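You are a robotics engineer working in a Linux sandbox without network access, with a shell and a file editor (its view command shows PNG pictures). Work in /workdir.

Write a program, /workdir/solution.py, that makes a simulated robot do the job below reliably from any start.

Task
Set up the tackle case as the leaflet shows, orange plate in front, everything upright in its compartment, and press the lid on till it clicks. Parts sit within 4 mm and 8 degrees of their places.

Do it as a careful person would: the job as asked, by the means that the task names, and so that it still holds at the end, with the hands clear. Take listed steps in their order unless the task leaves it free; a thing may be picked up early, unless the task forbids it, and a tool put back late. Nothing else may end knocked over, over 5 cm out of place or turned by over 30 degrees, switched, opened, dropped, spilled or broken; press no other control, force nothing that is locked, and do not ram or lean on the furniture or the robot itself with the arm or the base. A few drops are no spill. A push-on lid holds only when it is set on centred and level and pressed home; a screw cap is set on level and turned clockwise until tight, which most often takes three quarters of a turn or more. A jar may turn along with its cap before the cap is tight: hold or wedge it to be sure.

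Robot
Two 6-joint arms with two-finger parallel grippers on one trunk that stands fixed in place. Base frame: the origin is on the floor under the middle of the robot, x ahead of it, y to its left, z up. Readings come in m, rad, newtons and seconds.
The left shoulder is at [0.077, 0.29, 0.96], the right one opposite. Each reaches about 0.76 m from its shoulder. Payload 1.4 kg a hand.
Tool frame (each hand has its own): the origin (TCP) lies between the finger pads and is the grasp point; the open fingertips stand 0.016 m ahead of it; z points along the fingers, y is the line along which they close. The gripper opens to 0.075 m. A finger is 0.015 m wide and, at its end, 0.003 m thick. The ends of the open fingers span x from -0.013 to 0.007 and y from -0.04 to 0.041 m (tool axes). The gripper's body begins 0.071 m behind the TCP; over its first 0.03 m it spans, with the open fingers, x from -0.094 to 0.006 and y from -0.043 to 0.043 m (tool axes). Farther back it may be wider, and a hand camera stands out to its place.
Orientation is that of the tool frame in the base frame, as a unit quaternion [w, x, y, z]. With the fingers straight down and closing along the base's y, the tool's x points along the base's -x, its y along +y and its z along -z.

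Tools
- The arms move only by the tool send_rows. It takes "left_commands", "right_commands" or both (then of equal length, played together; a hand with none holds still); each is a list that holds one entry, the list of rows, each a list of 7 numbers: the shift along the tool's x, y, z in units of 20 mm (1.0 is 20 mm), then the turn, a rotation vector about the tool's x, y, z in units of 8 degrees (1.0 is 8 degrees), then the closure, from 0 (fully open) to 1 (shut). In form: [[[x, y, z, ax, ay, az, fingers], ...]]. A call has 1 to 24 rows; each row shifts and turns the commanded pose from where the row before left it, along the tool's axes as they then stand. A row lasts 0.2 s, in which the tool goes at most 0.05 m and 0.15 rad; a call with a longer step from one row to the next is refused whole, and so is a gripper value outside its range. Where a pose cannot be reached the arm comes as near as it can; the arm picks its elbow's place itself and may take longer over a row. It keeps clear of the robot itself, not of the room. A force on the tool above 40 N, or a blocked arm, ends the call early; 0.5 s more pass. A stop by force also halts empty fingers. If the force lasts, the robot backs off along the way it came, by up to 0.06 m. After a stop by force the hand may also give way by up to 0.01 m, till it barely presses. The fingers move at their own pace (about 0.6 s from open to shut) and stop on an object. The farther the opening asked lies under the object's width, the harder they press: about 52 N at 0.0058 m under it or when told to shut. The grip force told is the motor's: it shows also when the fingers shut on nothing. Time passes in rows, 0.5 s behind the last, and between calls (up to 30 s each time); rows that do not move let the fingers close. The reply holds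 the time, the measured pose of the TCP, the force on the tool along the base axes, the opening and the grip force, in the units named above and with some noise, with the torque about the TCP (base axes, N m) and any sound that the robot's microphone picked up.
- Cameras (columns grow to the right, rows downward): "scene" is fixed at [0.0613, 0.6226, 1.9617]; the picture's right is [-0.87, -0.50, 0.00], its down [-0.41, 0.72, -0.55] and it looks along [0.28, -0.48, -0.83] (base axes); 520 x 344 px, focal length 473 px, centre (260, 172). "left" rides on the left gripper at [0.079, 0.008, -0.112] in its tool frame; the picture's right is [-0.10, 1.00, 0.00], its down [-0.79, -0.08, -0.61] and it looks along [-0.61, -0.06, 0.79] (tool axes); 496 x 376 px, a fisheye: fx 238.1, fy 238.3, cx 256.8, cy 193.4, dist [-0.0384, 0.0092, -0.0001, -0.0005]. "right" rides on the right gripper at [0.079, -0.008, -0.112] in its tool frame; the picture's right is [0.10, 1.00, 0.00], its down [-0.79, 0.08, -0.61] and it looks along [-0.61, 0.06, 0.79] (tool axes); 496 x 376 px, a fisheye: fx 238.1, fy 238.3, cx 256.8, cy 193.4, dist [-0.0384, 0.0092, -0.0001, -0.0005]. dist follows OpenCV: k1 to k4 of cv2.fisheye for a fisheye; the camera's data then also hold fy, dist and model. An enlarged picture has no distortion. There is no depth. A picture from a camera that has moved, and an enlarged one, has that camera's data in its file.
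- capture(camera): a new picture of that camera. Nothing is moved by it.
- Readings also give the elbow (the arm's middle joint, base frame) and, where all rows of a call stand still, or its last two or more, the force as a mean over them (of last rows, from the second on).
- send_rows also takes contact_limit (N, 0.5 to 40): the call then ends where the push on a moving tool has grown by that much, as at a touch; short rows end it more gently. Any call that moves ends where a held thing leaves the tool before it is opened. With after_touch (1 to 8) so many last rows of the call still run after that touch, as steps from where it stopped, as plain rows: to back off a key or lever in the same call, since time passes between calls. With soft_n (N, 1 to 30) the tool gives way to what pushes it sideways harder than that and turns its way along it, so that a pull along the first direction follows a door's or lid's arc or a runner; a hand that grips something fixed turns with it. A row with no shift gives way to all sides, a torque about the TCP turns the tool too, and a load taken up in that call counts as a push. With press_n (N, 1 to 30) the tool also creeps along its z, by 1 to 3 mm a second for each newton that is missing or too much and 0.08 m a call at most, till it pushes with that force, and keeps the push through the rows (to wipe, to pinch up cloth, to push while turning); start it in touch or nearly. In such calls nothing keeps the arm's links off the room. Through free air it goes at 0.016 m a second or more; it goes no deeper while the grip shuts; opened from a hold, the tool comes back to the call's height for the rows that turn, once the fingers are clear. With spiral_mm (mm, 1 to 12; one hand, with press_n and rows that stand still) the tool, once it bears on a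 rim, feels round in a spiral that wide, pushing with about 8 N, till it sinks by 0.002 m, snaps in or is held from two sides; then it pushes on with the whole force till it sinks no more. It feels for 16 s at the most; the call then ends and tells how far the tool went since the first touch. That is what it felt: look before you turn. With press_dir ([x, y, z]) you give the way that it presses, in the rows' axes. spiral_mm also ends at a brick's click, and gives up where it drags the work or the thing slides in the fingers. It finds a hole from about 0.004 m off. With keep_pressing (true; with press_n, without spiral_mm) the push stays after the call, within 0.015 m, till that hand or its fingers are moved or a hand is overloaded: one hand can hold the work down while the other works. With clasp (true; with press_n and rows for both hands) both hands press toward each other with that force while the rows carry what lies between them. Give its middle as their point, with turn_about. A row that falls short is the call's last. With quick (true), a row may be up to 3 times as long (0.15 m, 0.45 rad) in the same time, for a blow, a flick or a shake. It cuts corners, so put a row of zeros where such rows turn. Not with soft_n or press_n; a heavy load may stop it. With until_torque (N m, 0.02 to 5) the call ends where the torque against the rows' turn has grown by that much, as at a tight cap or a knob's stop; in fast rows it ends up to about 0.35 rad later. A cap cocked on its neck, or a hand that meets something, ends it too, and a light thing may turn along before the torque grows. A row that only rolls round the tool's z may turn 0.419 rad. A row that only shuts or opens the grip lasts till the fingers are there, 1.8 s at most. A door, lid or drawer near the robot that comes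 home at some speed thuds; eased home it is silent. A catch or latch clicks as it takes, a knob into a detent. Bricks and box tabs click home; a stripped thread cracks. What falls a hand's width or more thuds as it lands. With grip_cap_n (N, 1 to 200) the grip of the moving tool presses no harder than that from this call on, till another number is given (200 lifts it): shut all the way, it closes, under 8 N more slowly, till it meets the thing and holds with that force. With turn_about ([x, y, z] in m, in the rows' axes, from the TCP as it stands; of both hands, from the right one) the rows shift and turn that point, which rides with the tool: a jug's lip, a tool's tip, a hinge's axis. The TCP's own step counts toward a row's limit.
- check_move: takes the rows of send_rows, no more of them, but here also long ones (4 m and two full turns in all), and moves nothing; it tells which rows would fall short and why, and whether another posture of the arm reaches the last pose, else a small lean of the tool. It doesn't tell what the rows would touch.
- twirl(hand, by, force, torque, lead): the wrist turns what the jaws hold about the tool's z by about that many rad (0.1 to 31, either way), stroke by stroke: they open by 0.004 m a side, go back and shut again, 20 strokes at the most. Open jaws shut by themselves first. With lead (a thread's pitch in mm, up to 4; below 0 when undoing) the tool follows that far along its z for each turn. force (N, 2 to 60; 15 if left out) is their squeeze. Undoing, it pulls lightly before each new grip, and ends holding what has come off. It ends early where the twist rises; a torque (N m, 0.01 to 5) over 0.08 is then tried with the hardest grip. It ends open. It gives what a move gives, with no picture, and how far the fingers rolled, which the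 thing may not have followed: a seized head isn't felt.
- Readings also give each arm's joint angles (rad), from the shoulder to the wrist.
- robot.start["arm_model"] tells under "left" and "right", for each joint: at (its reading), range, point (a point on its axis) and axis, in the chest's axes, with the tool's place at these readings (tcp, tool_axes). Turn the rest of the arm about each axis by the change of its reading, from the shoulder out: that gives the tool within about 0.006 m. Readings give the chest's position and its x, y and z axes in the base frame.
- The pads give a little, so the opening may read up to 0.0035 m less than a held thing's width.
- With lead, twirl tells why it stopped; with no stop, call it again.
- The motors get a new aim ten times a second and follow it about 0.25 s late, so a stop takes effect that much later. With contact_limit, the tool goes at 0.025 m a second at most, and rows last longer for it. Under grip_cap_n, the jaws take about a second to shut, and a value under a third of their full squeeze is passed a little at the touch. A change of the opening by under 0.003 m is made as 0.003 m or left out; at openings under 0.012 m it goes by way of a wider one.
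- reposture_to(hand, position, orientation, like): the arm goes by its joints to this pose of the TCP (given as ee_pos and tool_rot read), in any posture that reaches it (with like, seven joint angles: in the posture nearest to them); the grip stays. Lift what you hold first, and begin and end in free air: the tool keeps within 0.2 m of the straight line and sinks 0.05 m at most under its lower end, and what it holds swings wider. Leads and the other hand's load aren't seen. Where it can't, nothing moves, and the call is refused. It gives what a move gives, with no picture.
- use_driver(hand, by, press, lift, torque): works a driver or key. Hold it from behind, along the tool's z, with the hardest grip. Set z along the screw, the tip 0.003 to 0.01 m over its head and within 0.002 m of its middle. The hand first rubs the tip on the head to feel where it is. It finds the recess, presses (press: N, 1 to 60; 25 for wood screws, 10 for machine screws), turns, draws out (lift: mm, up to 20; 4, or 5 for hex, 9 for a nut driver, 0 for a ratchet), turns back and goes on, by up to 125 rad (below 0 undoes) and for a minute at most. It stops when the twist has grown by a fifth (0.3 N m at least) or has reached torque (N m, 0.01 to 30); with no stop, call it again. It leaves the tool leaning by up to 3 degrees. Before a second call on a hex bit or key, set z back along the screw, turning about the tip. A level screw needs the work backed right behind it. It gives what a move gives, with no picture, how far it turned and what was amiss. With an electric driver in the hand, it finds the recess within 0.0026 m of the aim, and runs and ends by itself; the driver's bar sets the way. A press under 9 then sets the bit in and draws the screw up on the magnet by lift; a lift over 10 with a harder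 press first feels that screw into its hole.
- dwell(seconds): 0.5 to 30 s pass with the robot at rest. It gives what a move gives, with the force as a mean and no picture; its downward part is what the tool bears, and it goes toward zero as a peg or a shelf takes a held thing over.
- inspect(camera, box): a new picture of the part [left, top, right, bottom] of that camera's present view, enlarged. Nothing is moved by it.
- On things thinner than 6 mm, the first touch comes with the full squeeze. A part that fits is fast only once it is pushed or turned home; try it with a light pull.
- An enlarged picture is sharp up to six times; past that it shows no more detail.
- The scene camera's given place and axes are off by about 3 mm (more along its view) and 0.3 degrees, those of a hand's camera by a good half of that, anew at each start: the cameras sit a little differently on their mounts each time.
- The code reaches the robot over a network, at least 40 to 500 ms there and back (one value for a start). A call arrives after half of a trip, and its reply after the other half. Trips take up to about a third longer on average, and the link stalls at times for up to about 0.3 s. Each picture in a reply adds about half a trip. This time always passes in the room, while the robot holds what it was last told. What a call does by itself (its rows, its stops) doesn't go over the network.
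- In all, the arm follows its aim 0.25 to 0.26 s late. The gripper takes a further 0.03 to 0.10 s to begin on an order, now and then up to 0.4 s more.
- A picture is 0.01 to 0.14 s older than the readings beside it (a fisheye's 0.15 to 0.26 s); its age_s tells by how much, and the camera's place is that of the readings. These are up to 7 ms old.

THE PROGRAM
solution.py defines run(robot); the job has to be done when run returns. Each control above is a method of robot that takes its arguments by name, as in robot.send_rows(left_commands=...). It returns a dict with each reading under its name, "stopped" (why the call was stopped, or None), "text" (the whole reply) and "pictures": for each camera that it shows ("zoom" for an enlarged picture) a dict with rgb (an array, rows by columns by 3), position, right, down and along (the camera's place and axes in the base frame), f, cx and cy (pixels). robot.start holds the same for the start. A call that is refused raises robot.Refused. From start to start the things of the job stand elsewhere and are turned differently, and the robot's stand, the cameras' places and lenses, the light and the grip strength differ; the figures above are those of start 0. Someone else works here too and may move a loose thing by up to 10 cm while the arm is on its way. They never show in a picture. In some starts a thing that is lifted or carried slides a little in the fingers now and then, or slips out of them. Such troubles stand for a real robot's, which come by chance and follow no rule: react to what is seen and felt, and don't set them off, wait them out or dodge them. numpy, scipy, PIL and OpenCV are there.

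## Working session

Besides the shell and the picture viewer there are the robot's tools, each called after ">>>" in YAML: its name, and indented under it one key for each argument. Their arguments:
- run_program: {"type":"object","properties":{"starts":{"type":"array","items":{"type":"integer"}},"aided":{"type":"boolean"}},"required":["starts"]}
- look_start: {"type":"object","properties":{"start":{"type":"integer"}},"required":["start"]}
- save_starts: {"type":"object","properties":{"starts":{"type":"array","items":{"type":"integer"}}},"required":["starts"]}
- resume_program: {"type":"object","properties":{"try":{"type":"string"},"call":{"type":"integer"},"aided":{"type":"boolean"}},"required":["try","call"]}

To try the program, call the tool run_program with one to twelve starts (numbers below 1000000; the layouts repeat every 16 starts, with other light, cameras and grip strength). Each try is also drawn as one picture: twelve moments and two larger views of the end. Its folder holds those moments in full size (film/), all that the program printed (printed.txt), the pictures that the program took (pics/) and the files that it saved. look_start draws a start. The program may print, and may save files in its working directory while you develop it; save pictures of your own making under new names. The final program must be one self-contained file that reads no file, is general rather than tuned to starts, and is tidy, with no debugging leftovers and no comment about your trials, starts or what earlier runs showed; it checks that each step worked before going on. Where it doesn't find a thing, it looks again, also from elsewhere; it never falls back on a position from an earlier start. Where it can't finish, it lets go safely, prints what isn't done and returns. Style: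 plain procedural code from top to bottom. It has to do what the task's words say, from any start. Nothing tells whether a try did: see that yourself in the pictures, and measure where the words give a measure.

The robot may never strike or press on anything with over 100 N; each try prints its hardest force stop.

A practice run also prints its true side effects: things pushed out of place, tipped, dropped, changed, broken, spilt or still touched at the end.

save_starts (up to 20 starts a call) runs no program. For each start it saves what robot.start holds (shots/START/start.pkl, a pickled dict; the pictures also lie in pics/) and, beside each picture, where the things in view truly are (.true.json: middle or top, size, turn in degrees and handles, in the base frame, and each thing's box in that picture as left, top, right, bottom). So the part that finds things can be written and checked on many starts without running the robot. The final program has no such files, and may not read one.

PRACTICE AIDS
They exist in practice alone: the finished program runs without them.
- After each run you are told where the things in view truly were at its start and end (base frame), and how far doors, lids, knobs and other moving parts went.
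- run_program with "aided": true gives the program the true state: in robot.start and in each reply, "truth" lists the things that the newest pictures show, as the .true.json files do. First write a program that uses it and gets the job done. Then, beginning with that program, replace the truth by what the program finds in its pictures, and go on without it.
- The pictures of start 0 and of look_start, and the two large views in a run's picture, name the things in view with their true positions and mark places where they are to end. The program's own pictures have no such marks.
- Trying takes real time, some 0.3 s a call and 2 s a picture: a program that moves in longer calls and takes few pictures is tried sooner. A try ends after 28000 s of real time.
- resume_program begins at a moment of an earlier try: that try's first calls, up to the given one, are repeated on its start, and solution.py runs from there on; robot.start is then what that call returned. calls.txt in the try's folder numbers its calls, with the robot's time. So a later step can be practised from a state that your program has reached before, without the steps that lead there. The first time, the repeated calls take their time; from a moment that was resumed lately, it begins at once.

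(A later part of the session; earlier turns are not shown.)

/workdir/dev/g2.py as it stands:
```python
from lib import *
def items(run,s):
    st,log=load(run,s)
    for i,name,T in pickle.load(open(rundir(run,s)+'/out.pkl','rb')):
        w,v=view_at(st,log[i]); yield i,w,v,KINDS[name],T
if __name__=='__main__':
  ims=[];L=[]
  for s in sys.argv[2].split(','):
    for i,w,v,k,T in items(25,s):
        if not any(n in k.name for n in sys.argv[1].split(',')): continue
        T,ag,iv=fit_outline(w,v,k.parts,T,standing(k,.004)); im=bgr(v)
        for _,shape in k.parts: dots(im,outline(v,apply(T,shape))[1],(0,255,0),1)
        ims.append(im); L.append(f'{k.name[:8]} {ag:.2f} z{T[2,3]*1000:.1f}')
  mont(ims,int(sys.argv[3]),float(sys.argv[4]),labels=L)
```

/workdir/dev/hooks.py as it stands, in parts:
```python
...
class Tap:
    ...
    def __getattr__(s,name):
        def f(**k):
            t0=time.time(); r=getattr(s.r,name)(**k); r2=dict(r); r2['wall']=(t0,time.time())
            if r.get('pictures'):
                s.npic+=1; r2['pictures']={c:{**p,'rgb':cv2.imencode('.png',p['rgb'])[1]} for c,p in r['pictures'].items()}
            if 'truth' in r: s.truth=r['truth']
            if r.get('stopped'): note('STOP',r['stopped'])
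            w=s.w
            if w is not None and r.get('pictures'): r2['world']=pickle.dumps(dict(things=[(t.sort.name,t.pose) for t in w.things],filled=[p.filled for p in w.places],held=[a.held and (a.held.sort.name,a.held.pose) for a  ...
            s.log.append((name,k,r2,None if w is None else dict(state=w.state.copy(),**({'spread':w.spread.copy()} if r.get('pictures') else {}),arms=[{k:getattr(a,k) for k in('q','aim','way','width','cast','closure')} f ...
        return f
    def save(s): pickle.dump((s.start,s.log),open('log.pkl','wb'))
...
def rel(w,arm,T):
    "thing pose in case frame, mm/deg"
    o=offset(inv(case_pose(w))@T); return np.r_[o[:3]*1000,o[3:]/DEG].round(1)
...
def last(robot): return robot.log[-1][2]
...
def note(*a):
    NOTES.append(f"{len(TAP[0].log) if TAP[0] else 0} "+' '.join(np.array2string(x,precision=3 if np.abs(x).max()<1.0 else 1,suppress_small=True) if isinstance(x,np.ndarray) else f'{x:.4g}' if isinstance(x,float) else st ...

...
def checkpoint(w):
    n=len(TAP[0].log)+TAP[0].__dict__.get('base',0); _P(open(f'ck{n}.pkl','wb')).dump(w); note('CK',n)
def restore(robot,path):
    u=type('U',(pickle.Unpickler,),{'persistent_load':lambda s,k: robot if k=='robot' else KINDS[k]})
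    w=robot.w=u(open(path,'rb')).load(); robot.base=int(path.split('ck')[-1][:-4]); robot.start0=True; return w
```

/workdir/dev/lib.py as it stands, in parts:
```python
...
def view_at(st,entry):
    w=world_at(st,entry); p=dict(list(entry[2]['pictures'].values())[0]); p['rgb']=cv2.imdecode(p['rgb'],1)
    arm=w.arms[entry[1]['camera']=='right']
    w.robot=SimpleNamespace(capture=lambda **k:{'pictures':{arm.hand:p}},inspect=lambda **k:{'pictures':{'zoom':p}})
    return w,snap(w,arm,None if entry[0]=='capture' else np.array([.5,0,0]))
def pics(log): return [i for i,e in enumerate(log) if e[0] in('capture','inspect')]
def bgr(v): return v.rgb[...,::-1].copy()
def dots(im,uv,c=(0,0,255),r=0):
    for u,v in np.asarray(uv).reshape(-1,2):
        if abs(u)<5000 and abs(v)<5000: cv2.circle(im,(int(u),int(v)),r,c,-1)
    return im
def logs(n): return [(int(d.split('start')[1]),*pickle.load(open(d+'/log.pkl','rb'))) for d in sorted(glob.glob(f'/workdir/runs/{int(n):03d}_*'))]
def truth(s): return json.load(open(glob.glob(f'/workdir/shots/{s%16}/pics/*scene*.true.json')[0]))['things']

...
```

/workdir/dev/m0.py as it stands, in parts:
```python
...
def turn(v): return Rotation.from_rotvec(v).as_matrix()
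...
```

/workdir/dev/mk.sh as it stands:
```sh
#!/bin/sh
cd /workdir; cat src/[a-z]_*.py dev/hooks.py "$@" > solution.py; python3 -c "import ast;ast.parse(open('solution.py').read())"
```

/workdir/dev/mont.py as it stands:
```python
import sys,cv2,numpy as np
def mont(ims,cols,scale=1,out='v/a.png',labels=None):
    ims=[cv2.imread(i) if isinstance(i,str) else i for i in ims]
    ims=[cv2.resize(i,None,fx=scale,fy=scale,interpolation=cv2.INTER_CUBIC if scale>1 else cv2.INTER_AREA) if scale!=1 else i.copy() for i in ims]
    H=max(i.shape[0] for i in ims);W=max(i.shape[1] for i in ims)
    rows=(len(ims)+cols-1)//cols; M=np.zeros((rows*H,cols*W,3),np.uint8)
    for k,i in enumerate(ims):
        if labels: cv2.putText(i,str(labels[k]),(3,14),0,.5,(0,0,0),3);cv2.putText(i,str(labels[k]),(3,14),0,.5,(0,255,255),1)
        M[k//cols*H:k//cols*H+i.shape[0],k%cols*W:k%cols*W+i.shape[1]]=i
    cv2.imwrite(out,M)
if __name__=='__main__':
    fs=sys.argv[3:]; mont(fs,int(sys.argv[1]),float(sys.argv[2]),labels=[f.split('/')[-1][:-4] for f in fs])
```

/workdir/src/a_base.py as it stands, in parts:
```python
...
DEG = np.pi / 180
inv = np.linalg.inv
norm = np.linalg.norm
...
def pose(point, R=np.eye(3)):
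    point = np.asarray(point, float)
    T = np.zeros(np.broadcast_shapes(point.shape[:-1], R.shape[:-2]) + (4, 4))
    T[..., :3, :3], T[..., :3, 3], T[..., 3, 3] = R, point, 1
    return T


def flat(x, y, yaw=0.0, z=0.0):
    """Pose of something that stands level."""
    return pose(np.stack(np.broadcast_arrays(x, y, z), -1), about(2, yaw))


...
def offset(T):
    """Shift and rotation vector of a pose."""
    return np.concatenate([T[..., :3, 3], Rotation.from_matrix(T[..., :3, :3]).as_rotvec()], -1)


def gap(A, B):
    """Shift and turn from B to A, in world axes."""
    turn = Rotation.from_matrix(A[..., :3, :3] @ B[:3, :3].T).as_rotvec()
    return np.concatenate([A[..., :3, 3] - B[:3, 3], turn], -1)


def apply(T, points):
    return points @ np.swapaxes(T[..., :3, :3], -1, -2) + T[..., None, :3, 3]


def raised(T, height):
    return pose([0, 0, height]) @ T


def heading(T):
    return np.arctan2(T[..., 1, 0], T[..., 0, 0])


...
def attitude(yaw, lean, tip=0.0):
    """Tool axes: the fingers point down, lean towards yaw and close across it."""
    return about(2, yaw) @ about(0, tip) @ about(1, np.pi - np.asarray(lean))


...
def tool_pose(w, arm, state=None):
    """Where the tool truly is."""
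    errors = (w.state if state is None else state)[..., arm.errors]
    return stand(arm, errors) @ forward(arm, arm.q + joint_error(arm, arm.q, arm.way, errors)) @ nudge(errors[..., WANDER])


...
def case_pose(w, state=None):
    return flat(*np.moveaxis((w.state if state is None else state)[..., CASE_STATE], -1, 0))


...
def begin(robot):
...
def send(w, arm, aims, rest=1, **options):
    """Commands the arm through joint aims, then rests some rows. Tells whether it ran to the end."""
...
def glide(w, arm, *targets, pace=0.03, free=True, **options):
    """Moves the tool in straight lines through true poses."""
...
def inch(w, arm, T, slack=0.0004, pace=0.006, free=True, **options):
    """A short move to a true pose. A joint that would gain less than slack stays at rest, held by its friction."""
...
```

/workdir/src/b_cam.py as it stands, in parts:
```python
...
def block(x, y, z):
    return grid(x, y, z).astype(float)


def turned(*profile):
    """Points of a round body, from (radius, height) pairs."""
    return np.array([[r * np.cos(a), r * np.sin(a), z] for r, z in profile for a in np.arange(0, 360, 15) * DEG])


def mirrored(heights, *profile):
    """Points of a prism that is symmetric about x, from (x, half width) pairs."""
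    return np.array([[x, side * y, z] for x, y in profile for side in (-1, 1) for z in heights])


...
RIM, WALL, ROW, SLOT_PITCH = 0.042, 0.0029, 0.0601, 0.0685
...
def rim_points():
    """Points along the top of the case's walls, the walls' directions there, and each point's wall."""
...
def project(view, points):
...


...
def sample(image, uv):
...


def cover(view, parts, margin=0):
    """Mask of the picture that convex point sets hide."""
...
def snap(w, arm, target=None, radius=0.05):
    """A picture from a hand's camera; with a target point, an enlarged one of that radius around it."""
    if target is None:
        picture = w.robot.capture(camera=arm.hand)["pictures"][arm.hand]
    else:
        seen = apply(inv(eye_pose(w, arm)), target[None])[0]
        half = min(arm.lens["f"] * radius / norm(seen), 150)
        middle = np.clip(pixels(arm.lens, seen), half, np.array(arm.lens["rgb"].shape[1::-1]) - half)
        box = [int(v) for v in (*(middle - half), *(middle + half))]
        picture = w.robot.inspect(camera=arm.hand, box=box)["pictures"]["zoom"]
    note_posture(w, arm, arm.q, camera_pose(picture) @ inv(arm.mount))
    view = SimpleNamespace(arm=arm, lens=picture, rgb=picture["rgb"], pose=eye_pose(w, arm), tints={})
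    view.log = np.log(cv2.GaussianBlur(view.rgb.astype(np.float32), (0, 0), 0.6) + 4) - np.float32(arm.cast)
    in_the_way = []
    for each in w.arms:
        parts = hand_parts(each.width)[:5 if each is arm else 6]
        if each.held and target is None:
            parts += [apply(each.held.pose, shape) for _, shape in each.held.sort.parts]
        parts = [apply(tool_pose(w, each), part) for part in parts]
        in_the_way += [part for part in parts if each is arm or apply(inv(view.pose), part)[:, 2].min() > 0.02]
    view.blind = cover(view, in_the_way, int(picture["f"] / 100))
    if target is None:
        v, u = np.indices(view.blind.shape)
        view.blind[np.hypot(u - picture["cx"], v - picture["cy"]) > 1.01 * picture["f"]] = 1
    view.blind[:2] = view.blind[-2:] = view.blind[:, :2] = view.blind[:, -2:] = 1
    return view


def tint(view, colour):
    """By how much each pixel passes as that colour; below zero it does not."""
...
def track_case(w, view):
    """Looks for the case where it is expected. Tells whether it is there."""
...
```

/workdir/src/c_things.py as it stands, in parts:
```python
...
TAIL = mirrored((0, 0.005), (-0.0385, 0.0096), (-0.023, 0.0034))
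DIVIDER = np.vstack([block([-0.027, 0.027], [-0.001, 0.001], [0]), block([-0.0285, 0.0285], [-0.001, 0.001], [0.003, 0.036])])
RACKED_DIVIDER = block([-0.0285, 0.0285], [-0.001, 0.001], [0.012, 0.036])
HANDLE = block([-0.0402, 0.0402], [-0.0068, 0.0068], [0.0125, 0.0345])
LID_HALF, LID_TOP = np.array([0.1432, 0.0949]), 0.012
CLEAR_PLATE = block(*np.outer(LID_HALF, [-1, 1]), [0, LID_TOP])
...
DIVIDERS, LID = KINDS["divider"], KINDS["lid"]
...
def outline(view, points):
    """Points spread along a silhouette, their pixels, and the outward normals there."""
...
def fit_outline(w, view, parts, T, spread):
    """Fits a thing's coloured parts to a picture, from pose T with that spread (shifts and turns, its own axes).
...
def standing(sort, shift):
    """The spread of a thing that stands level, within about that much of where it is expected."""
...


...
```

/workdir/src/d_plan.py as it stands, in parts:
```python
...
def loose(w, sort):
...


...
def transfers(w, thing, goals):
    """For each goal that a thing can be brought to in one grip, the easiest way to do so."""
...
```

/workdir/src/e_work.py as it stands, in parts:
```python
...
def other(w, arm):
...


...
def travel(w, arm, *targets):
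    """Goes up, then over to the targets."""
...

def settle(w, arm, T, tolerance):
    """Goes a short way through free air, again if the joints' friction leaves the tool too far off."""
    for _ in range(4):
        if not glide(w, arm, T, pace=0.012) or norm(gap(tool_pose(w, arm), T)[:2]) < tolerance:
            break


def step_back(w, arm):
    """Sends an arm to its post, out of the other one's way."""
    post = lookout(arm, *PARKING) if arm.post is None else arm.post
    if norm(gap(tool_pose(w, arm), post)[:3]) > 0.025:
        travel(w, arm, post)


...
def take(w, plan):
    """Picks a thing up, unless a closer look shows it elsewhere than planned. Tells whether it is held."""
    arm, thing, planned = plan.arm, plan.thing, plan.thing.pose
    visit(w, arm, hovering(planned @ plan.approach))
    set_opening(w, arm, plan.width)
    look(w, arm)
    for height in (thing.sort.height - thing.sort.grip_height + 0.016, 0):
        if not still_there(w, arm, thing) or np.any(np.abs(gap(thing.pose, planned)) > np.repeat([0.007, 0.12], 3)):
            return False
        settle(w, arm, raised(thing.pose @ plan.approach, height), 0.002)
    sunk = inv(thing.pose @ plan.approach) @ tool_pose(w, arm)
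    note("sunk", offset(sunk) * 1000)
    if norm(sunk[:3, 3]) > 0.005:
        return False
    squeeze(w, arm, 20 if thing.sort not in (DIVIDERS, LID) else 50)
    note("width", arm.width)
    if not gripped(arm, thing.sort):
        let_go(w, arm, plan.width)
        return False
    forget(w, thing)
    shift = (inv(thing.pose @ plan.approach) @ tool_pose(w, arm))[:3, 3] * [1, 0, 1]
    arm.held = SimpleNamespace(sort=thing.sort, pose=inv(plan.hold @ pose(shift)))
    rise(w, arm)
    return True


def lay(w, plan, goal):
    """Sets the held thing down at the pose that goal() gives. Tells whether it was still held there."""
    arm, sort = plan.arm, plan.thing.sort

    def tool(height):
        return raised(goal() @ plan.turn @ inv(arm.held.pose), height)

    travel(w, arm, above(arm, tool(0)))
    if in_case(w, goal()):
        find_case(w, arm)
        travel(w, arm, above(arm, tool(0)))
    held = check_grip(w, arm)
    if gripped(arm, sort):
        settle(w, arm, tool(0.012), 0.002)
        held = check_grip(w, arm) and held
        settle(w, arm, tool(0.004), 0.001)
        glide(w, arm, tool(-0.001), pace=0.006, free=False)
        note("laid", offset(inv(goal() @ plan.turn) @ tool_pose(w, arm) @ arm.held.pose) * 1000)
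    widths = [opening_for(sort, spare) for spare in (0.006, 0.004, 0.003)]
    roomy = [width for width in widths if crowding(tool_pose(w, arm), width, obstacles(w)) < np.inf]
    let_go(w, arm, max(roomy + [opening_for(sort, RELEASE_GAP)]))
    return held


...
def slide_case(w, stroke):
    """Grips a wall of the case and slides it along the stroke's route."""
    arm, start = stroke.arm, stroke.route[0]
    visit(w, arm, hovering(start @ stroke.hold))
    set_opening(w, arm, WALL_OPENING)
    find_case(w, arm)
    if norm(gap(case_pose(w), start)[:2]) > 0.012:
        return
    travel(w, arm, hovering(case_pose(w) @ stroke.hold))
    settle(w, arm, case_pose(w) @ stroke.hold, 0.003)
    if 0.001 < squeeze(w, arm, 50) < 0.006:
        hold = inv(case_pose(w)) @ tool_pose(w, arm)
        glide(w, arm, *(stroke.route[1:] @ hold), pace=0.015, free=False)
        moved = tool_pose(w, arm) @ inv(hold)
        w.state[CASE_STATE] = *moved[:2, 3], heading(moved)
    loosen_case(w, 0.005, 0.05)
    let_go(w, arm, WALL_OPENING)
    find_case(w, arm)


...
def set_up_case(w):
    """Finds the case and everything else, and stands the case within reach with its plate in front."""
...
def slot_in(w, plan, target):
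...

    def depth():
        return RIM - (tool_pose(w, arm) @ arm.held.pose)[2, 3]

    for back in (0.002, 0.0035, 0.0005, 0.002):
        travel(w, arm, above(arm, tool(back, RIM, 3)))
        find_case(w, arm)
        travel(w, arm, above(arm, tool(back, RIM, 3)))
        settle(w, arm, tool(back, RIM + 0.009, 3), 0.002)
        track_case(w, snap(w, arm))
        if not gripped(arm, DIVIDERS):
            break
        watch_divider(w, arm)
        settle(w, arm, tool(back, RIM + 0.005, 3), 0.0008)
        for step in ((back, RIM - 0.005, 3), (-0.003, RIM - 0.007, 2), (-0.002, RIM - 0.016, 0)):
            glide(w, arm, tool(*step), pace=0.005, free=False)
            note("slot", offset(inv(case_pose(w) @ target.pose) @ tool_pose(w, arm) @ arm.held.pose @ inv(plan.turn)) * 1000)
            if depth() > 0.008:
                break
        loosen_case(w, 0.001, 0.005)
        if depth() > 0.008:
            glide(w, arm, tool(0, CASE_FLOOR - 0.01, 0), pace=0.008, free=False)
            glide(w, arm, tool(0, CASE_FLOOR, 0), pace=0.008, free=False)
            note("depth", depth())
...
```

View /workdir/v/a.png

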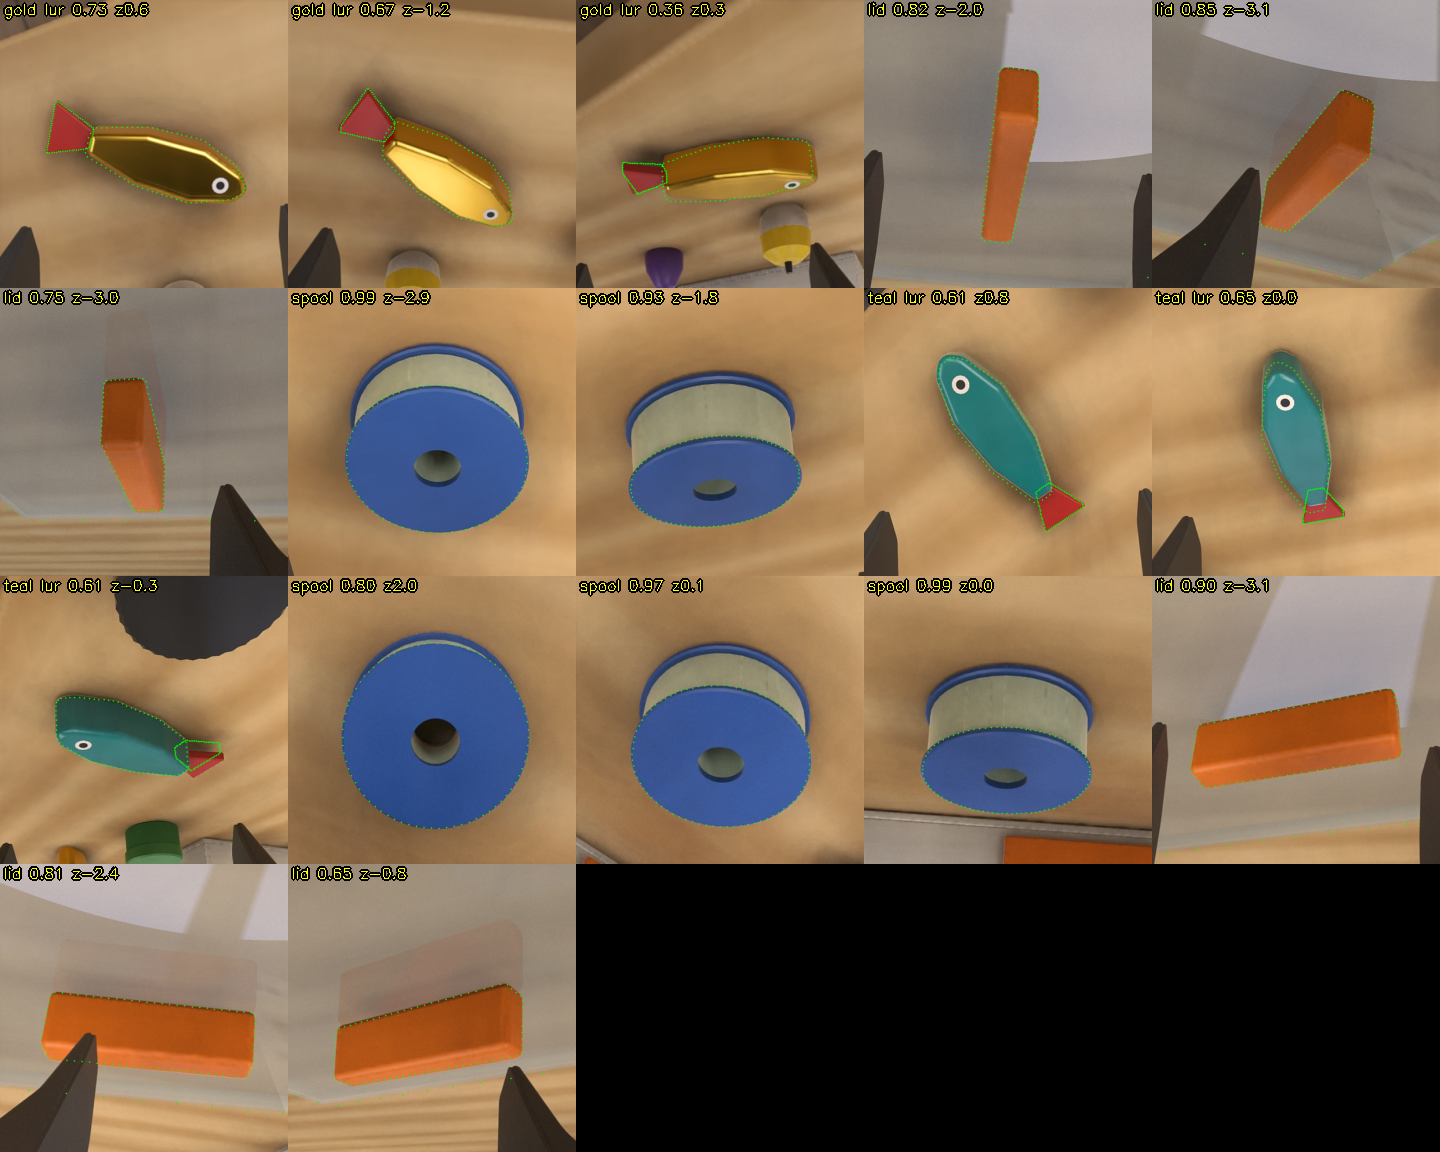

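```bash
cd /workdir; cat > dev/g3.py <<'E'
from g2 import *
def mm(f): return lambda p:f(np.array(p)/1000)
M={
'lure':(lambda p,c:[(c,mirrored((p[0],p[1]),(p[2],p[3]),(p[4],p[5]),(p[6],p[7]),(p[8],p[9]),(.0385,p[10]))),('red',mirrored((p[11],p[12]),(p[13],p[14]),(p[15],p[16])))],[.5,14,-23,3.8,-2,10,19.5,11,35,5,1.5,5.5,8.5,-38.5,9.6,-23,3.4]),
'bobber':(lambda p,c:[(c,turned((p[0],p[1]),(p[0],p[2]),(p[3],p[4])))],[13.5,12,21,6,27]),
'weight':(lambda p,c:[(c,turned((p[0],.0005),(p[1],.004),(p[2],.009),(p[3],.016),(p[4],.021),(p[5],p[6])))],[9,12.2,13,11,8,5,25]),
'pot':(lambda p,c:[(c,turned((p[0],0),(p[1],p[2]),(p[1],p[3])))],[18.5,19.5,17,24]),
'spool':(lambda p,c:[(c,turned((p[0],p[1]),(p[0],p[2])))],[23,17,19]),
'lid':(lambda p,c:[(c,block([-p[0],p[0]],[-p[1],p[1]],[p[2],p[3]]))],[40.2,6.8,12.5,34.5])}
I=[(s,*x) for s in (2,3) for x in items(25,s)]
for name,(make,p0) in M.items():
    V=[[v,k,T,w,(s,k.name,round(T[0,3],1),round(T[1,3],1))] for s,i,w,v,k,T in I if name in k.name]; p=np.array(p0)/1000; p00=p.copy(); keys=sorted({x[4] for x in V})
    for it in range(4):
        obs=[]
        for x in V:
            v,k,T,w,key=x; parts=make(p,k.parts[0][0]); T=flat(*T[:2,3],heading(T)); T,ag,iv=fit_outline(w,v,parts,T,standing(k,.004)[:2]+[.0003]+standing(k,.004)[3:]); x[2]=T; o=[]
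            for colour,shape in parts:
                _,uv,n=outline(v,apply(T,shape)); st=np.linspace(-14,14,57); a,b=[np.tanh(4*sample(tint(v,colour),uv[:,None]+n[:,None]*(st+d)[:,None])) for d in(-1.5,1.5)]
                dr=a-b; pk=dr.argmax(1); ok=(dr.max(1)>.4)&(sample(cv2.dilate(v.blind,np.ones((15,15))),uv[:,None])[:,0]==0)
                oth=[apply(T,s2) for _,s2 in parts if s2 is not shape]
                if oth: ok&=sample(cover(v,oth,4),uv[:,None])[:,0]==0
                o.append((n[ok],((uv*n).sum(1)+st[pk])[ok]))
            obs.append(o)
        def res(z):
            q=z[:len(p)]; R=[(q-p00)/.003]; P=[]
            for j,(x,o) in enumerate(zip(V,obs)):
                d=z[len(p)+4*j:][:4]; T=x[2]@flat(d[0],d[1],d[3]*30,d[2]); R.append([T[2,3]/.0004,d[3]/.01]); P.append(T[:2,3]); sc=x[0].lens['f']/norm(T[:3,3]-x[0].pose[:3,3])
                for (c,shape),(n,h) in zip(make(q,''),o): r=((project(x[0],apply(T,shape))@n.T).max(0)-h)/sc/.0003; R.append(np.sign(r)*np.sqrt(np.log1p(r*r))*.5)
            for key in keys: Q=np.array([a for a,x in zip(P,V) if x[4]==key]); R.append((Q-Q.mean(0)).ravel()/.001)
            return np.concatenate(R)
        r=optimize.least_squares(res,np.r_[p,np.zeros(4*len(V))],x_scale=.001,diff_step=None,max_nfev=12); p=r.x[:len(p)]
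    print(name,len(V),(p*1000).round(1),[round(fit_outline(x[3],x[0],make(p,x[1].parts[0][0]),x[2],standing(x[1],.004))[1],2).item() for x in V])
E
time python3 dev/g3.py
```

```text
lure 6 [  3.3  17.1 -22.2   3.4  -3.4   9.3  19.9  10.4  35.5   4.7   0.4   8.4  11.6 -37.5   9.5 -22.8   3.8] [0.97, 0.98, 0.99, 0.95, 0.85, 0.99]
bobber 8 [13.1 15.4 24.6  6.6 30.8] [0.81, 0.83, 0.85, 0.96, 0.89, 0.89, 0.8, 0.88]
weight 4 [ 6.8 11.6 12.2 11.2  8.   7.  25.1] [0.86, 0.9, 0.58, 0.71]
pot 9 [18.6 19.7 18.9 23.3] [0.92, 0.97, 0.94, 0.93, 0.94, 0.94, 0.98, 0.96, 0.88]
spool 5 [22.5 20.3 21.4] [0.99, 1.0, 0.36, 0.99, 1.0]
lid 6 [39.3  6.2 12.7 34.6] [0.85, 1.0, 0.97, 1.0, 0.88, 0.78]
real	0m12.839s
user	0m21.131s
sys	0m0.156s
```

```bash
cd /workdir; python3 - <<'E'
import sys; sys.path.insert(0,'dev')
from lib import *
for t in truth(0)[:1]+truth(0)[6:]: print({k:v for k,v in t.items() if k not in('box',)})
E
```

```text
{'name': 'tackle case', 'centre': [0.569, -0.122, 0.761], 'size': [0.28, 0.189, 0.042], 'yaw': -84.0, 'tilt': 0, 'foot_top_z': [0.74, 0.782]}
{'name': 'divider', 'centre': [0.372, -0.509, 0.766], 'size': [0.002, 0.057, 0.036], 'yaw': -89.0, 'tilt': 0, 'foot_top_z': [0.748, 0.784]}
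{'name': 'gold jigging lure', 'centre': [0.381, 0.325, 0.748], 'size': [0.077, 0.022, 0.016], 'yaw': 135.0, 'tilt': 0, 'foot_top_z': [0.74, 0.756]}
{'name': 'teal jigging lure', 'centre': [0.329, -0.002, 0.748], 'size': [0.077, 0.022, 0.016], 'yaw': -88.0, 'tilt': 0, 'foot_top_z': [0.74, 0.756]}
{'name': 'green bait pot', 'centre': [0.472, 0.097, 0.752], 'size': [0.039, 0.039, 0.024], 'yaw': 74.0, 'tilt': 0, 'foot_top_z': [0.74, 0.764]}
{'name': 'blue line spool', 'centre': [0.506, 0.224, 0.749], 'size': [0.046, 0.046, 0.019], 'yaw': 178.0, 'tilt': 0, 'foot_top_z': [0.74, 0.759]}
{'name': 'blue line spool', 'centre': [0.414, -0.159, 0.749], 'size': [0.046, 0.046, 0.019], 'yaw': -84.0, 'tilt': 0, 'foot_top_z': [0.74, 0.759]}
{'name': 'black bait pot', 'centre': [0.435, 0.166, 0.752], 'size': [0.039, 0.039, 0.024], 'yaw': -60.0, 'tilt': 0, 'foot_top_z': [0.74, 0.764]}
{'name': 'red bobber', 'centre': [0.326, -0.161, 0.757], 'size': [0.027, 0.027, 0.035], 'yaw': -110.0, 'tilt': 0, 'foot_top_z': [0.74, 0.775]}
{'name': 'yellow bobber', 'centre': [0.612, 0.193, 0.757], 'size': [0.027, 0.027, 0.035], 'yaw': 51.0, 'tilt': 0, 'foot_top_z': [0.74, 0.775]}
{'name': 'pink depth weight', 'centre': [0.636, 0.101, 0.755], 'size': [0.026, 0.026, 0.03], 'yaw': 165.0, 'tilt': 0, 'foot_top_z': [0.74, 0.77]}
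```

```bash
cd /workdir; python3 - <<'E'
s=open('src/c_things.py').read()
i=s.index("POT = "); j=s.index("DIVIDER = ")
s=s[:i]+'''POT = turned((0.0186, 0), (0.0196, 0.019), (0.0196, 0.0238))
SPOOL = turned((0.0228, 0.0175), (0.0228, 0.019))
BOBBER = turned((0.0132, 0.0135), (0.0132, 0.0227), (0.0066, 0.029))
WEIGHT = turned((0.0075, 0.0005), (0.0116, 0.004), (0.0124, 0.009), (0.0113, 0.016), (0.0065, 0.025))
LURE = mirrored((0.002, 0.0158), (-0.0225, 0.0035), (-0.0034, 0.0094), (0.02, 0.0105), (0.0355, 0.0048), (0.0385, 0.0005))
TAIL = mirrored((0.007, 0.01), (-0.0378, 0.0095), (-0.0228, 0.0038))
'''+s[j:]
s=s.replace("HANDLE = block([-0.0402, 0.0402], [-0.0068, 0.0068], [0.0125, 0.0345])","HANDLE = block([-0.0395, 0.0395], [-0.0063, 0.0063], [0.0125, 0.0345])")
open('src/c_things.py','w').write(s)
s=open('src/e_work.py').read()
i=s.index("def settle("); j=s.index("def step_back")
s=s[:i]+'''def descend(w, arm, T, *heights):
    """Comes down over a tool pose by way of those heights, mending its aim at each."""
    for height in heights:
        far = norm(gap(tool_pose(w, arm), raised(T, height))[:3]) > 0.025
        if not (glide(w, arm, raised(T, height), pace=0.012) if far else inch(w, arm, raised(T, height))):
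            break


'''+s[j:]
s=s.replace("""    for height in (thing.sort.height - thing.sort.grip_height + 0.016, 0):
""","""    top = thing.sort.height - thing.sort.grip_height + 0.012
    for heights in ((top + 0.012, top + 0.006), (top, 0.4 * top, 0)):
""").replace("settle(w, arm, raised(thing.pose @ plan.approach, height), 0.002)","descend(w, arm, thing.pose @ plan.approach, *heights)")
s=s.replace("settle(w, arm, tool(0.012), 0.002)","descend(w, arm, tool(0), 0.04, 0.02, 0.013)").replace("settle(w, arm, tool(0.004), 0.001)","descend(w, arm, tool(0), 0.008, 0.004)").replace("glide(w, arm, tool(-0.001), pace=0.006, free=False)","inch(w, arm, tool(-0.001), free=False)")
s=s.replace("settle(w, arm, case_pose(w) @ stroke.hold, 0.003)","descend(w, arm, case_pose(w) @ stroke.hold, 0.022, 0)")
s=s.replace("settle(w, arm, tool(back, RIM + 0.009, 3), 0.002)","descend(w, arm, tool(back, RIM, 3), 0.014, 0.01)").replace("settle(w, arm, tool(back, RIM + 0.005, 3), 0.0008)","descend(w, arm, tool(back, RIM, 3), 0.007, 0.004)")
s=s.replace("glide(w, arm, tool(*step), pace=0.005, free=False)","inch(w, arm, tool(*step), 0.0007, pace=0.004, free=False)")
open('src/e_work.py','w').write(s)
E
cat > dev/x7.py <<'E'
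def exp(robot):
    w=begin(robot); set_up_case(w); checkpoint(w)
    target=w.places[16]; lid=loose(w,LID)[0]
    plan=next(transfers(w,lid,[case_pose(w)@target.pose])); a=plan.arm; b=other(w,a)
    note('plan',plan.cost,offset(plan.approach)*1000,offset(plan.hold)*1000)
    for _ in range(3):
        if take(w,plan): break
        plan=next(transfers(w,loose(w,LID)[0],[case_pose(w)@target.pose]))
    snap(w,a); snap(w,a,(tool_pose(w,a)@a.held.pose)[:3,3]+[0,0,.022],.05)
    tool=lambda h: raised(case_pose(w)@target.pose@plan.turn@inv(a.held.pose),h)
    travel(w,a,tool(.04)); w.plan=plan; note('track',track_case(w,snap(w,a))); snap(w,b); checkpoint(w)
E
dev/mk.sh dev/x7.py
```

```text
(no output)
```

>>> run_program:
  starts: [0,2,3]
  aided: true

```text
start 0: the program ran to its end; ended at 276 s after 141 calls; force stops 0; side effects: tk lid is still touched; picture: runs/026_start0/film.png
truly, at the start (base frame, m): tackle case middle [0.569, -0.122, 0.761], turned -84.0 degrees; divider middle [0.369, -0.329, 0.766], turned -89.0 degrees; divider middle [0.37, -0.365, 0.766], turned -89.0 degrees; divider middle [0.37, -0.401, 0.766], turned -89.0 degrees; divider middle [0.371, -0.437, 0.766], turned -89.0 degrees; divider middle [0.371, -0.473, 0.766], turned -89.0 degrees; divider middle [0.372, -0.509, 0.766], turned -89.0 degrees; gold jigging lure middle [0.381, 0.325, 0.748], turned 135.0 degrees; teal jigging lure middle [0.329, -0.002, 0.748], turned -88.0 degrees; green bait pot middle [0.472, 0.097, 0.752], turned 74.0 degrees; blue line spool middle [0.506, 0.224, 0.749], turned 178.0 degrees; blue line spool middle [0.414, -0.159, 0.749], turned -84.0 degrees; black bait pot middle [0.435, 0.166, 0.752], turned -60.0 degrees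; red bobber middle [0.326, -0.161, 0.757], turned -110.0 degrees; yellow bobber middle [0.612, 0.193, 0.757], turned 51.0 degrees; pink depth weight middle [0.636, 0.101, 0.755], turned 165.0 degrees
truly, at the end (base frame, m): tackle case middle [0.488, -0.156, 0.761], turned -89.0 degrees; divider middle [0.369, -0.329, 0.766], turned -89.0 degrees; divider middle [0.37, -0.365, 0.766], turned -89.0 degrees; divider middle [0.37, -0.401, 0.766], turned -89.0 degrees; divider middle [0.371, -0.437, 0.766], turned -89.0 degrees; divider middle [0.371, -0.473, 0.766], turned -89.0 degrees; divider middle [0.372, -0.509, 0.766], turned -89.0 degrees; gold jigging lure middle [0.381, 0.325, 0.748], turned 135.0 degrees; teal jigging lure middle [0.329, -0.002, 0.748], turned -88.0 degrees; green bait pot middle [0.472, 0.097, 0.752], turned 74.0 degrees; blue line spool middle [0.506, 0.224, 0.749], turned 178.0 degrees; blue line spool middle [0.374, -0.24, 0.749], turned -84.0 degrees; black bait pot middle [0.435, 0.166, 0.752], turned -60.0 degrees; red bobber middle [0.326, -0.161, 0.757], turned -110.0 degrees; yellow bobber middle [0.612, 0.193, 0.757], turned 51.0 degrees; pink depth weight middle [0.636, 0.101, 0.755], turned 165.0 degrees

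start 2: the program ran to its end; ended at 323 s after 173 calls; force stops 0; side effects: tk lid is still touched; picture: runs/026_start2/film.png
truly, at the start (base frame, m): tackle case middle [0.616, 0.066, 0.761], turned 79.0 degrees; divider middle [0.382, -0.216, 0.766], turned -90.0 degrees; divider middle [0.381, -0.252, 0.766], turned -90.0 degrees; divider middle [0.381, -0.288, 0.766], turned -90.0 degrees; divider middle [0.381, -0.324, 0.766], turned -90.0 degrees; divider middle [0.38, -0.36, 0.766], turned -90.0 degrees; divider middle [0.38, -0.396, 0.766], turned -90.0 degrees; gold jigging lure middle [0.385, 0.223, 0.748], turned 55.0 degrees; teal jigging lure middle [0.596, 0.436, 0.748], turned 96.0 degrees; green bait pot middle [0.508, 0.334, 0.752], turned 43.0 degrees; blue line spool middle [0.595, 0.35, 0.749], turned -36.0 degrees; blue line spool middle [0.443, -0.081, 0.749], turned -113.0 degrees; black bait pot middle [0.42, 0.314, 0.752], turned 3.0 degrees; red bobber middle [0.397, 0.059, 0.757], turned -71.0 degrees; yellow bobber middle [0.454, 0.216, 0.757], turned 148.0 degrees; pink depth weight middle [0.773, 0.246, 0.755], turned -65.0 degrees
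truly, at the end (base frame, m): tackle case middle [0.461, -0.006, 0.761], turned -90.0 degrees; divider middle [0.382, -0.216, 0.766], turned -90.0 degrees; divider middle [0.381, -0.252, 0.766], turned -90.0 degrees; divider middle [0.381, -0.288, 0.766], turned -90.0 degrees; divider middle [0.381, -0.324, 0.766], turned -90.0 degrees; divider middle [0.38, -0.36, 0.766], turned -90.0 degrees; gold jigging lure middle [0.385, 0.223, 0.748], turned 55.0 degrees; teal jigging lure middle [0.596, 0.436, 0.748], turned 96.0 degrees; green bait pot middle [0.508, 0.334, 0.752], turned 43.0 degrees; blue line spool middle [0.595, 0.35, 0.749], turned -36.0 degrees; blue line spool middle [0.37, -0.173, 0.749], turned -67.0 degrees; black bait pot middle [0.42, 0.314, 0.752], turned 3.0 degrees; red bobber middle [0.357, 0.307, 0.757], turned 19.0 degrees; yellow bobber middle [0.454, 0.216, 0.757], turned 148.0 degrees; pink depth weight middle [0.773, 0.246, 0.755], turned -65.0 degrees; purple depth weight middle [0.419, 0.429, 0.755], turned -90.0 degrees

start 3: the program ran to its end; ended at 314 s after 170 calls; force stops 0; side effects: tk lid is still touched; picture: runs/026_start3/film.png
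truly, at the start (base frame, m): tackle case middle [0.569, -0.124, 0.761], turned -87.0 degrees; divider middle [0.337, -0.305, 0.766], turned -76.0 degrees; divider middle [0.346, -0.34, 0.766], turned -76.0 degrees; divider middle [0.355, -0.375, 0.766], turned -76.0 degrees; divider middle [0.364, -0.41, 0.766], turned -76.0 degrees; divider middle [0.372, -0.445, 0.766], turned -76.0 degrees; divider middle [0.381, -0.48, 0.766], turned -76.0 degrees; gold jigging lure middle [0.404, -0.073, 0.748], turned 125.0 degrees; teal jigging lure middle [0.347, 0.108, 0.748], turned 177.0 degrees; green bait pot middle [0.424, 0.009, 0.752], turned -102.0 degrees; blue line spool middle [0.551, 0.256, 0.749], turned 94.0 degrees; blue line spool middle [0.412, -0.172, 0.749], turned -170.0 degrees; black bait pot middle [0.311, 0.184, 0.752], turned -89.0 degrees; red bobber middle [0.617, 0.09, 0.757], turned -150.0 degrees; yellow bobber middle [0.515, 0.127, 0.757], turned -99.0 degrees; pink depth weight middle [0.709, 0.181, 0.755], turned 81.0 degrees
truly, at the end (base frame, m): tackle case middle [0.456, -0.119, 0.761], turned -90.0 degrees; divider middle [0.337, -0.305, 0.766], turned -76.0 degrees; divider middle [0.346, -0.34, 0.766], turned -76.0 degrees; divider middle [0.355, -0.375, 0.766], turned -76.0 degrees; divider middle [0.364, -0.41, 0.766], turned -76.0 degrees; divider middle [0.372, -0.445, 0.766], turned -76.0 degrees; divider middle [0.381, -0.48, 0.766], turned -76.0 degrees; gold jigging lure middle [0.413, 0.161, 0.748], turned 120.0 degrees; teal jigging lure middle [0.347, 0.108, 0.748], turned 177.0 degrees; green bait pot middle [0.401, 0.07, 0.752], turned -101.0 degrees; blue line spool middle [0.551, 0.256, 0.749], turned 94.0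 degrees; blue line spool middle [0.306, -0.17, 0.749], turned 115.0 degrees; black bait pot middle [0.311, 0.184, 0.752], turned -89.0 degrees; red bobber middle [0.617, 0.09, 0.757], turned -150.0 degrees; yellow bobber middle [0.515, 0.127, 0.757], turned -99.0 degrees; pink depth weight middle [0.709, 0.181, 0.755], turned 81.0 degrees
```

```bash
cd /workdir; for s in 0 2 3; do awk '/CK/{f=1} f' runs/026_start$s/notes.txt; done; cat > dev/last.py <<'E'
from lib import *
# last.py run count cols scale [raw]
ims=[];L=[]
for s,st,log in logs(sys.argv[1]):
    for i in pics(log)[-int(sys.argv[2]):]:
        w,v=view_at(st,log[i]); im=bgr(v); im=cv2.copyMakeBorder(im,0,496-im.shape[0],0,496-im.shape[1],0)
        if len(sys.argv)<6:
            for sort,T in [(x.held.sort,tool_pose(w,x)@x.held.pose) for x in w.arms if x.held]:
                for _,shape in sort.parts: dots(im,outline(v,apply(T,shape))[1],(0,255,0))
            dots(im,project(v,apply(case_pose(w),rim_points()[0][::3])),(0,0,255))
        ims.append(im); L.append(f'{s}:{i}')
mont(ims,int(sys.argv[3]),float(sys.argv[4]),labels=L)
E
python3 dev/last.py 26 4 4 0.8
```

```text
117 CK 117
117 plan 0.6295 [    4.      0.     32.9 -3034.5     0.    813.1] [    4.     -0.     32.9 -3034.5     0.    813.1]
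122 measure 0.95 0.76 1
126 measure 0.95 0.75 1
129 measure 0.98 0.7 1
132 sunk [ 0.4 -0.3 -0.3  3.1  5.2  3.2]
133 width 0.0134
140 track False
141 CK 141
153 CK 153
153 plan 0.01609 [    2.1    -0.     33.7 -3114.7     0.    410.1] [    2.1    -0.     33.7 -3114.7     0.    410.1]
158 measure 0.93 0.78 1
161 measure 0.96 0.76 1
164 sunk [ 0.3  0.3  0.5 -1.6  1.9 -1.7]
165 width 0.0136
172 track False
173 CK 173
150 CK 150
150 plan 0.1254 [    2.7    -0.     33.5 -3093.9     0.    545.5] [    2.7    -0.     33.5 -3093.9     0.    545.5]
155 measure 0.97 0.78 0.98
158 measure 0.95 0.76 0.99
161 sunk [-0.3 -0.5 -1.4  5.3  1.8  0.3]
162 width 0.0136
169 track False
170 CK 170
```

View /workdir/v/a.png

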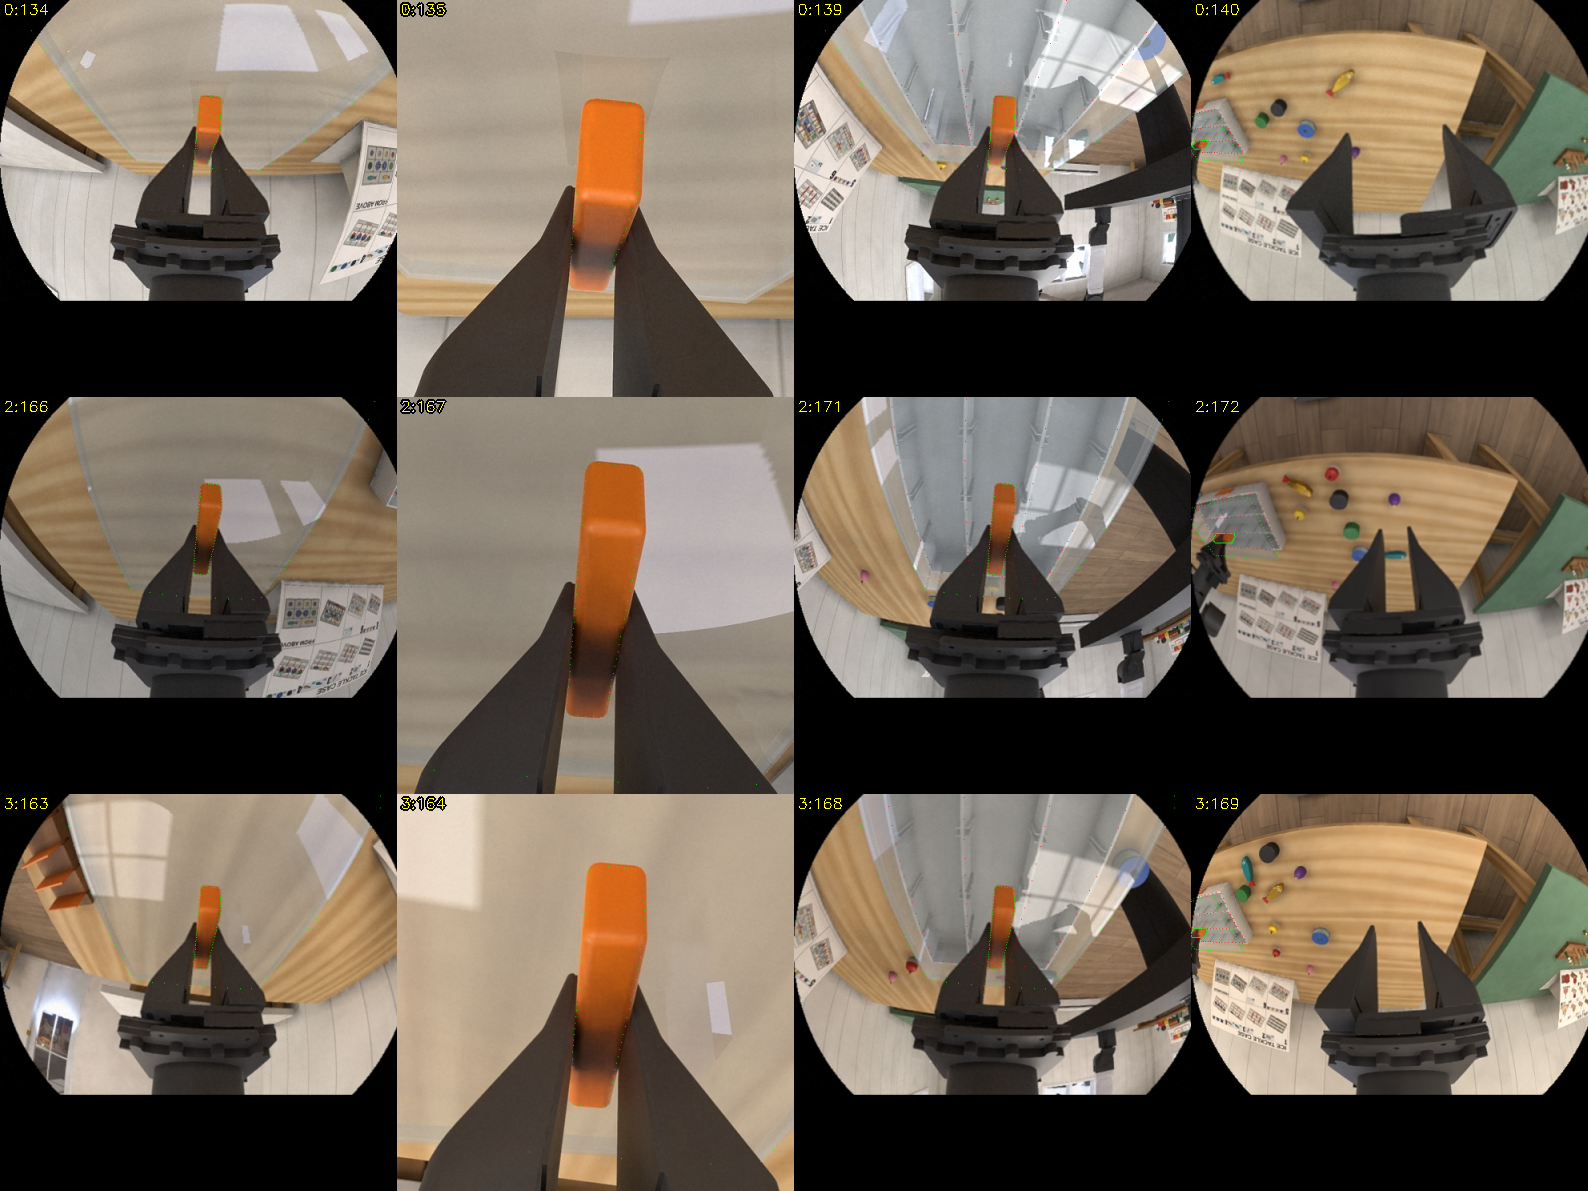

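```bash
cd /workdir; python3 - <<'E'
s=open('src/b_cam.py').read()
s=s.replace("for _, shape in each.held.sort.parts]","for _, shape in each.held.sort.parts if shape is not CLEAR_PLATE]")
open('src/b_cam.py','w').write(s)
s=open('dev/hooks.py').read()
s=s.replace("            if r.get('stopped'): note('STOP',r['stopped'])\n","            if r.get('stopped'): note('STOP',r['stopped'])\n            for l in r.get('text','').split('\\n'):\n                if any(x in l for x in('sound','click','thud','hear')): note('TEXT',l)\n")
open('dev/hooks.py','w').write(s)
E
cat > dev/x8.py <<'E'
def exp(robot):
    w=restore(robot,CK); plan=w.plan; a=w.arms[1]; b=w.arms[0]; target=w.places[16]
    b.post=case_pose(w)@pose([0,.25,.13],attitude(-np.pi/2,40*DEG)); step_back(w,b)
    tool=lambda h: raised(case_pose(w)@target.pose@plan.turn@inv(a.held.pose),h)
    def st(n): note(n,rel(w,a,tool_pose(w,a)@a.held.pose@inv(plan.turn)@flat(0,0,-np.pi/2)),last(robot).get('right_ft_force'))
    def pic():
        for y in (-.09,.09): snap(w,b,apply(case_pose(w),np.array([[y,.14,.04]]))[0],.035)
    note('track',track_case(w,snap(w,a)),track_case(w,snap(w,b)))
    descend(w,a,tool(0),.03,.022); note('track',track_case(w,snap(w,a)))
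    descend(w,a,tool(0),.017,.013); st('hover'); pic()
    for h in (.006,0,-.01): inch(w,a,tool(h),.0007,free=False); st(h)
    pic(); checkpoint(w)
    for f in (8,16,28):
        send(w,a,[a.aim],rest=10,press_n=f,press_dir=(-tool_pose(w,a)[2,:3]).tolist()); st(f); note(last(robot)['text'].split('\n')[-3:],[k for k in last(robot) if 'left' not in k and 'right' not in k])
    pic()
E
sed -i '/^CK=/d' dev/x8.py; echo "CK='/workdir/runs/026_start2/ck173.pkl'" >> dev/x8.py; dev/mk.sh dev/x8.py; tail -3 runs/026_start2/calls.txt | cut -c1-200
```

```text
171 322.4 s send_rows
172 322.5 s capture
173 322.6 s capture
```

>>> resume_program:
  try: "026_start2"
  call: 173
  aided: true

```text
start 2: the program ran to its end; ended at 346 s after 21 calls; force stops 0; side effects: tk lid is still touched; picture: runs/027_start2/film.png
truly, at the start (base frame, m): tackle case middle [0.616, 0.066, 0.761], turned 79.0 degrees; divider middle [0.382, -0.216, 0.766], turned -90.0 degrees; divider middle [0.381, -0.252, 0.766], turned -90.0 degrees; divider middle [0.381, -0.288, 0.766], turned -90.0 degrees; divider middle [0.381, -0.324, 0.766], turned -90.0 degrees; divider middle [0.38, -0.36, 0.766], turned -90.0 degrees; divider middle [0.38, -0.396, 0.766], turned -90.0 degrees; gold jigging lure middle [0.385, 0.223, 0.748], turned 55.0 degrees; teal jigging lure middle [0.596, 0.436, 0.748], turned 96.0 degrees; green bait pot middle [0.508, 0.334, 0.752], turned 43.0 degrees; blue line spool middle [0.595, 0.35, 0.749], turned -36.0 degrees; blue line spool middle [0.443, -0.081, 0.749], turned -113.0 degrees; black bait pot middle [0.42, 0.314, 0.752], turned 3.0 degrees; red bobber middle [0.397, 0.059, 0.757], turned -71.0 degrees; yellow bobber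 middle [0.454, 0.216, 0.757], turned 148.0 degrees; pink depth weight middle [0.773, 0.246, 0.755], turned -65.0 degrees
truly, at the end (base frame, m): tackle case middle [0.461, -0.006, 0.761], turned -90.0 degrees; divider middle [0.38, -0.36, 0.766], turned -90.0 degrees; divider middle [0.38, -0.396, 0.766], turned -90.0 degrees; gold jigging lure middle [0.385, 0.223, 0.748], turned 55.0 degrees; teal jigging lure middle [0.596, 0.436, 0.748], turned 96.0 degrees; green bait pot middle [0.508, 0.334, 0.752], turned 43.0 degrees; blue line spool middle [0.595, 0.35, 0.749], turned -36.0 degrees; black bait pot middle [0.42, 0.314, 0.752], turned 3.0 degrees; red bobber middle [0.357, 0.307, 0.757], turned 19.0 degrees; yellow bobber middle [0.454, 0.216, 0.757], turned 148.0 degrees; pink depth weight middle [0.773, 0.246, 0.755], turned -65.0 degrees; purple depth weight middle [0.419, 0.429, 0.755], turned -90.0 degrees; case lid middle [0.463, -0.006, 0.792], turned -90.0 degrees; divider rack middle [0.381, -0.306, 0.75], turned -90.0 degrees; leaflet middle [0.914, -0.036, 0.873], turned -102.0 degrees
```

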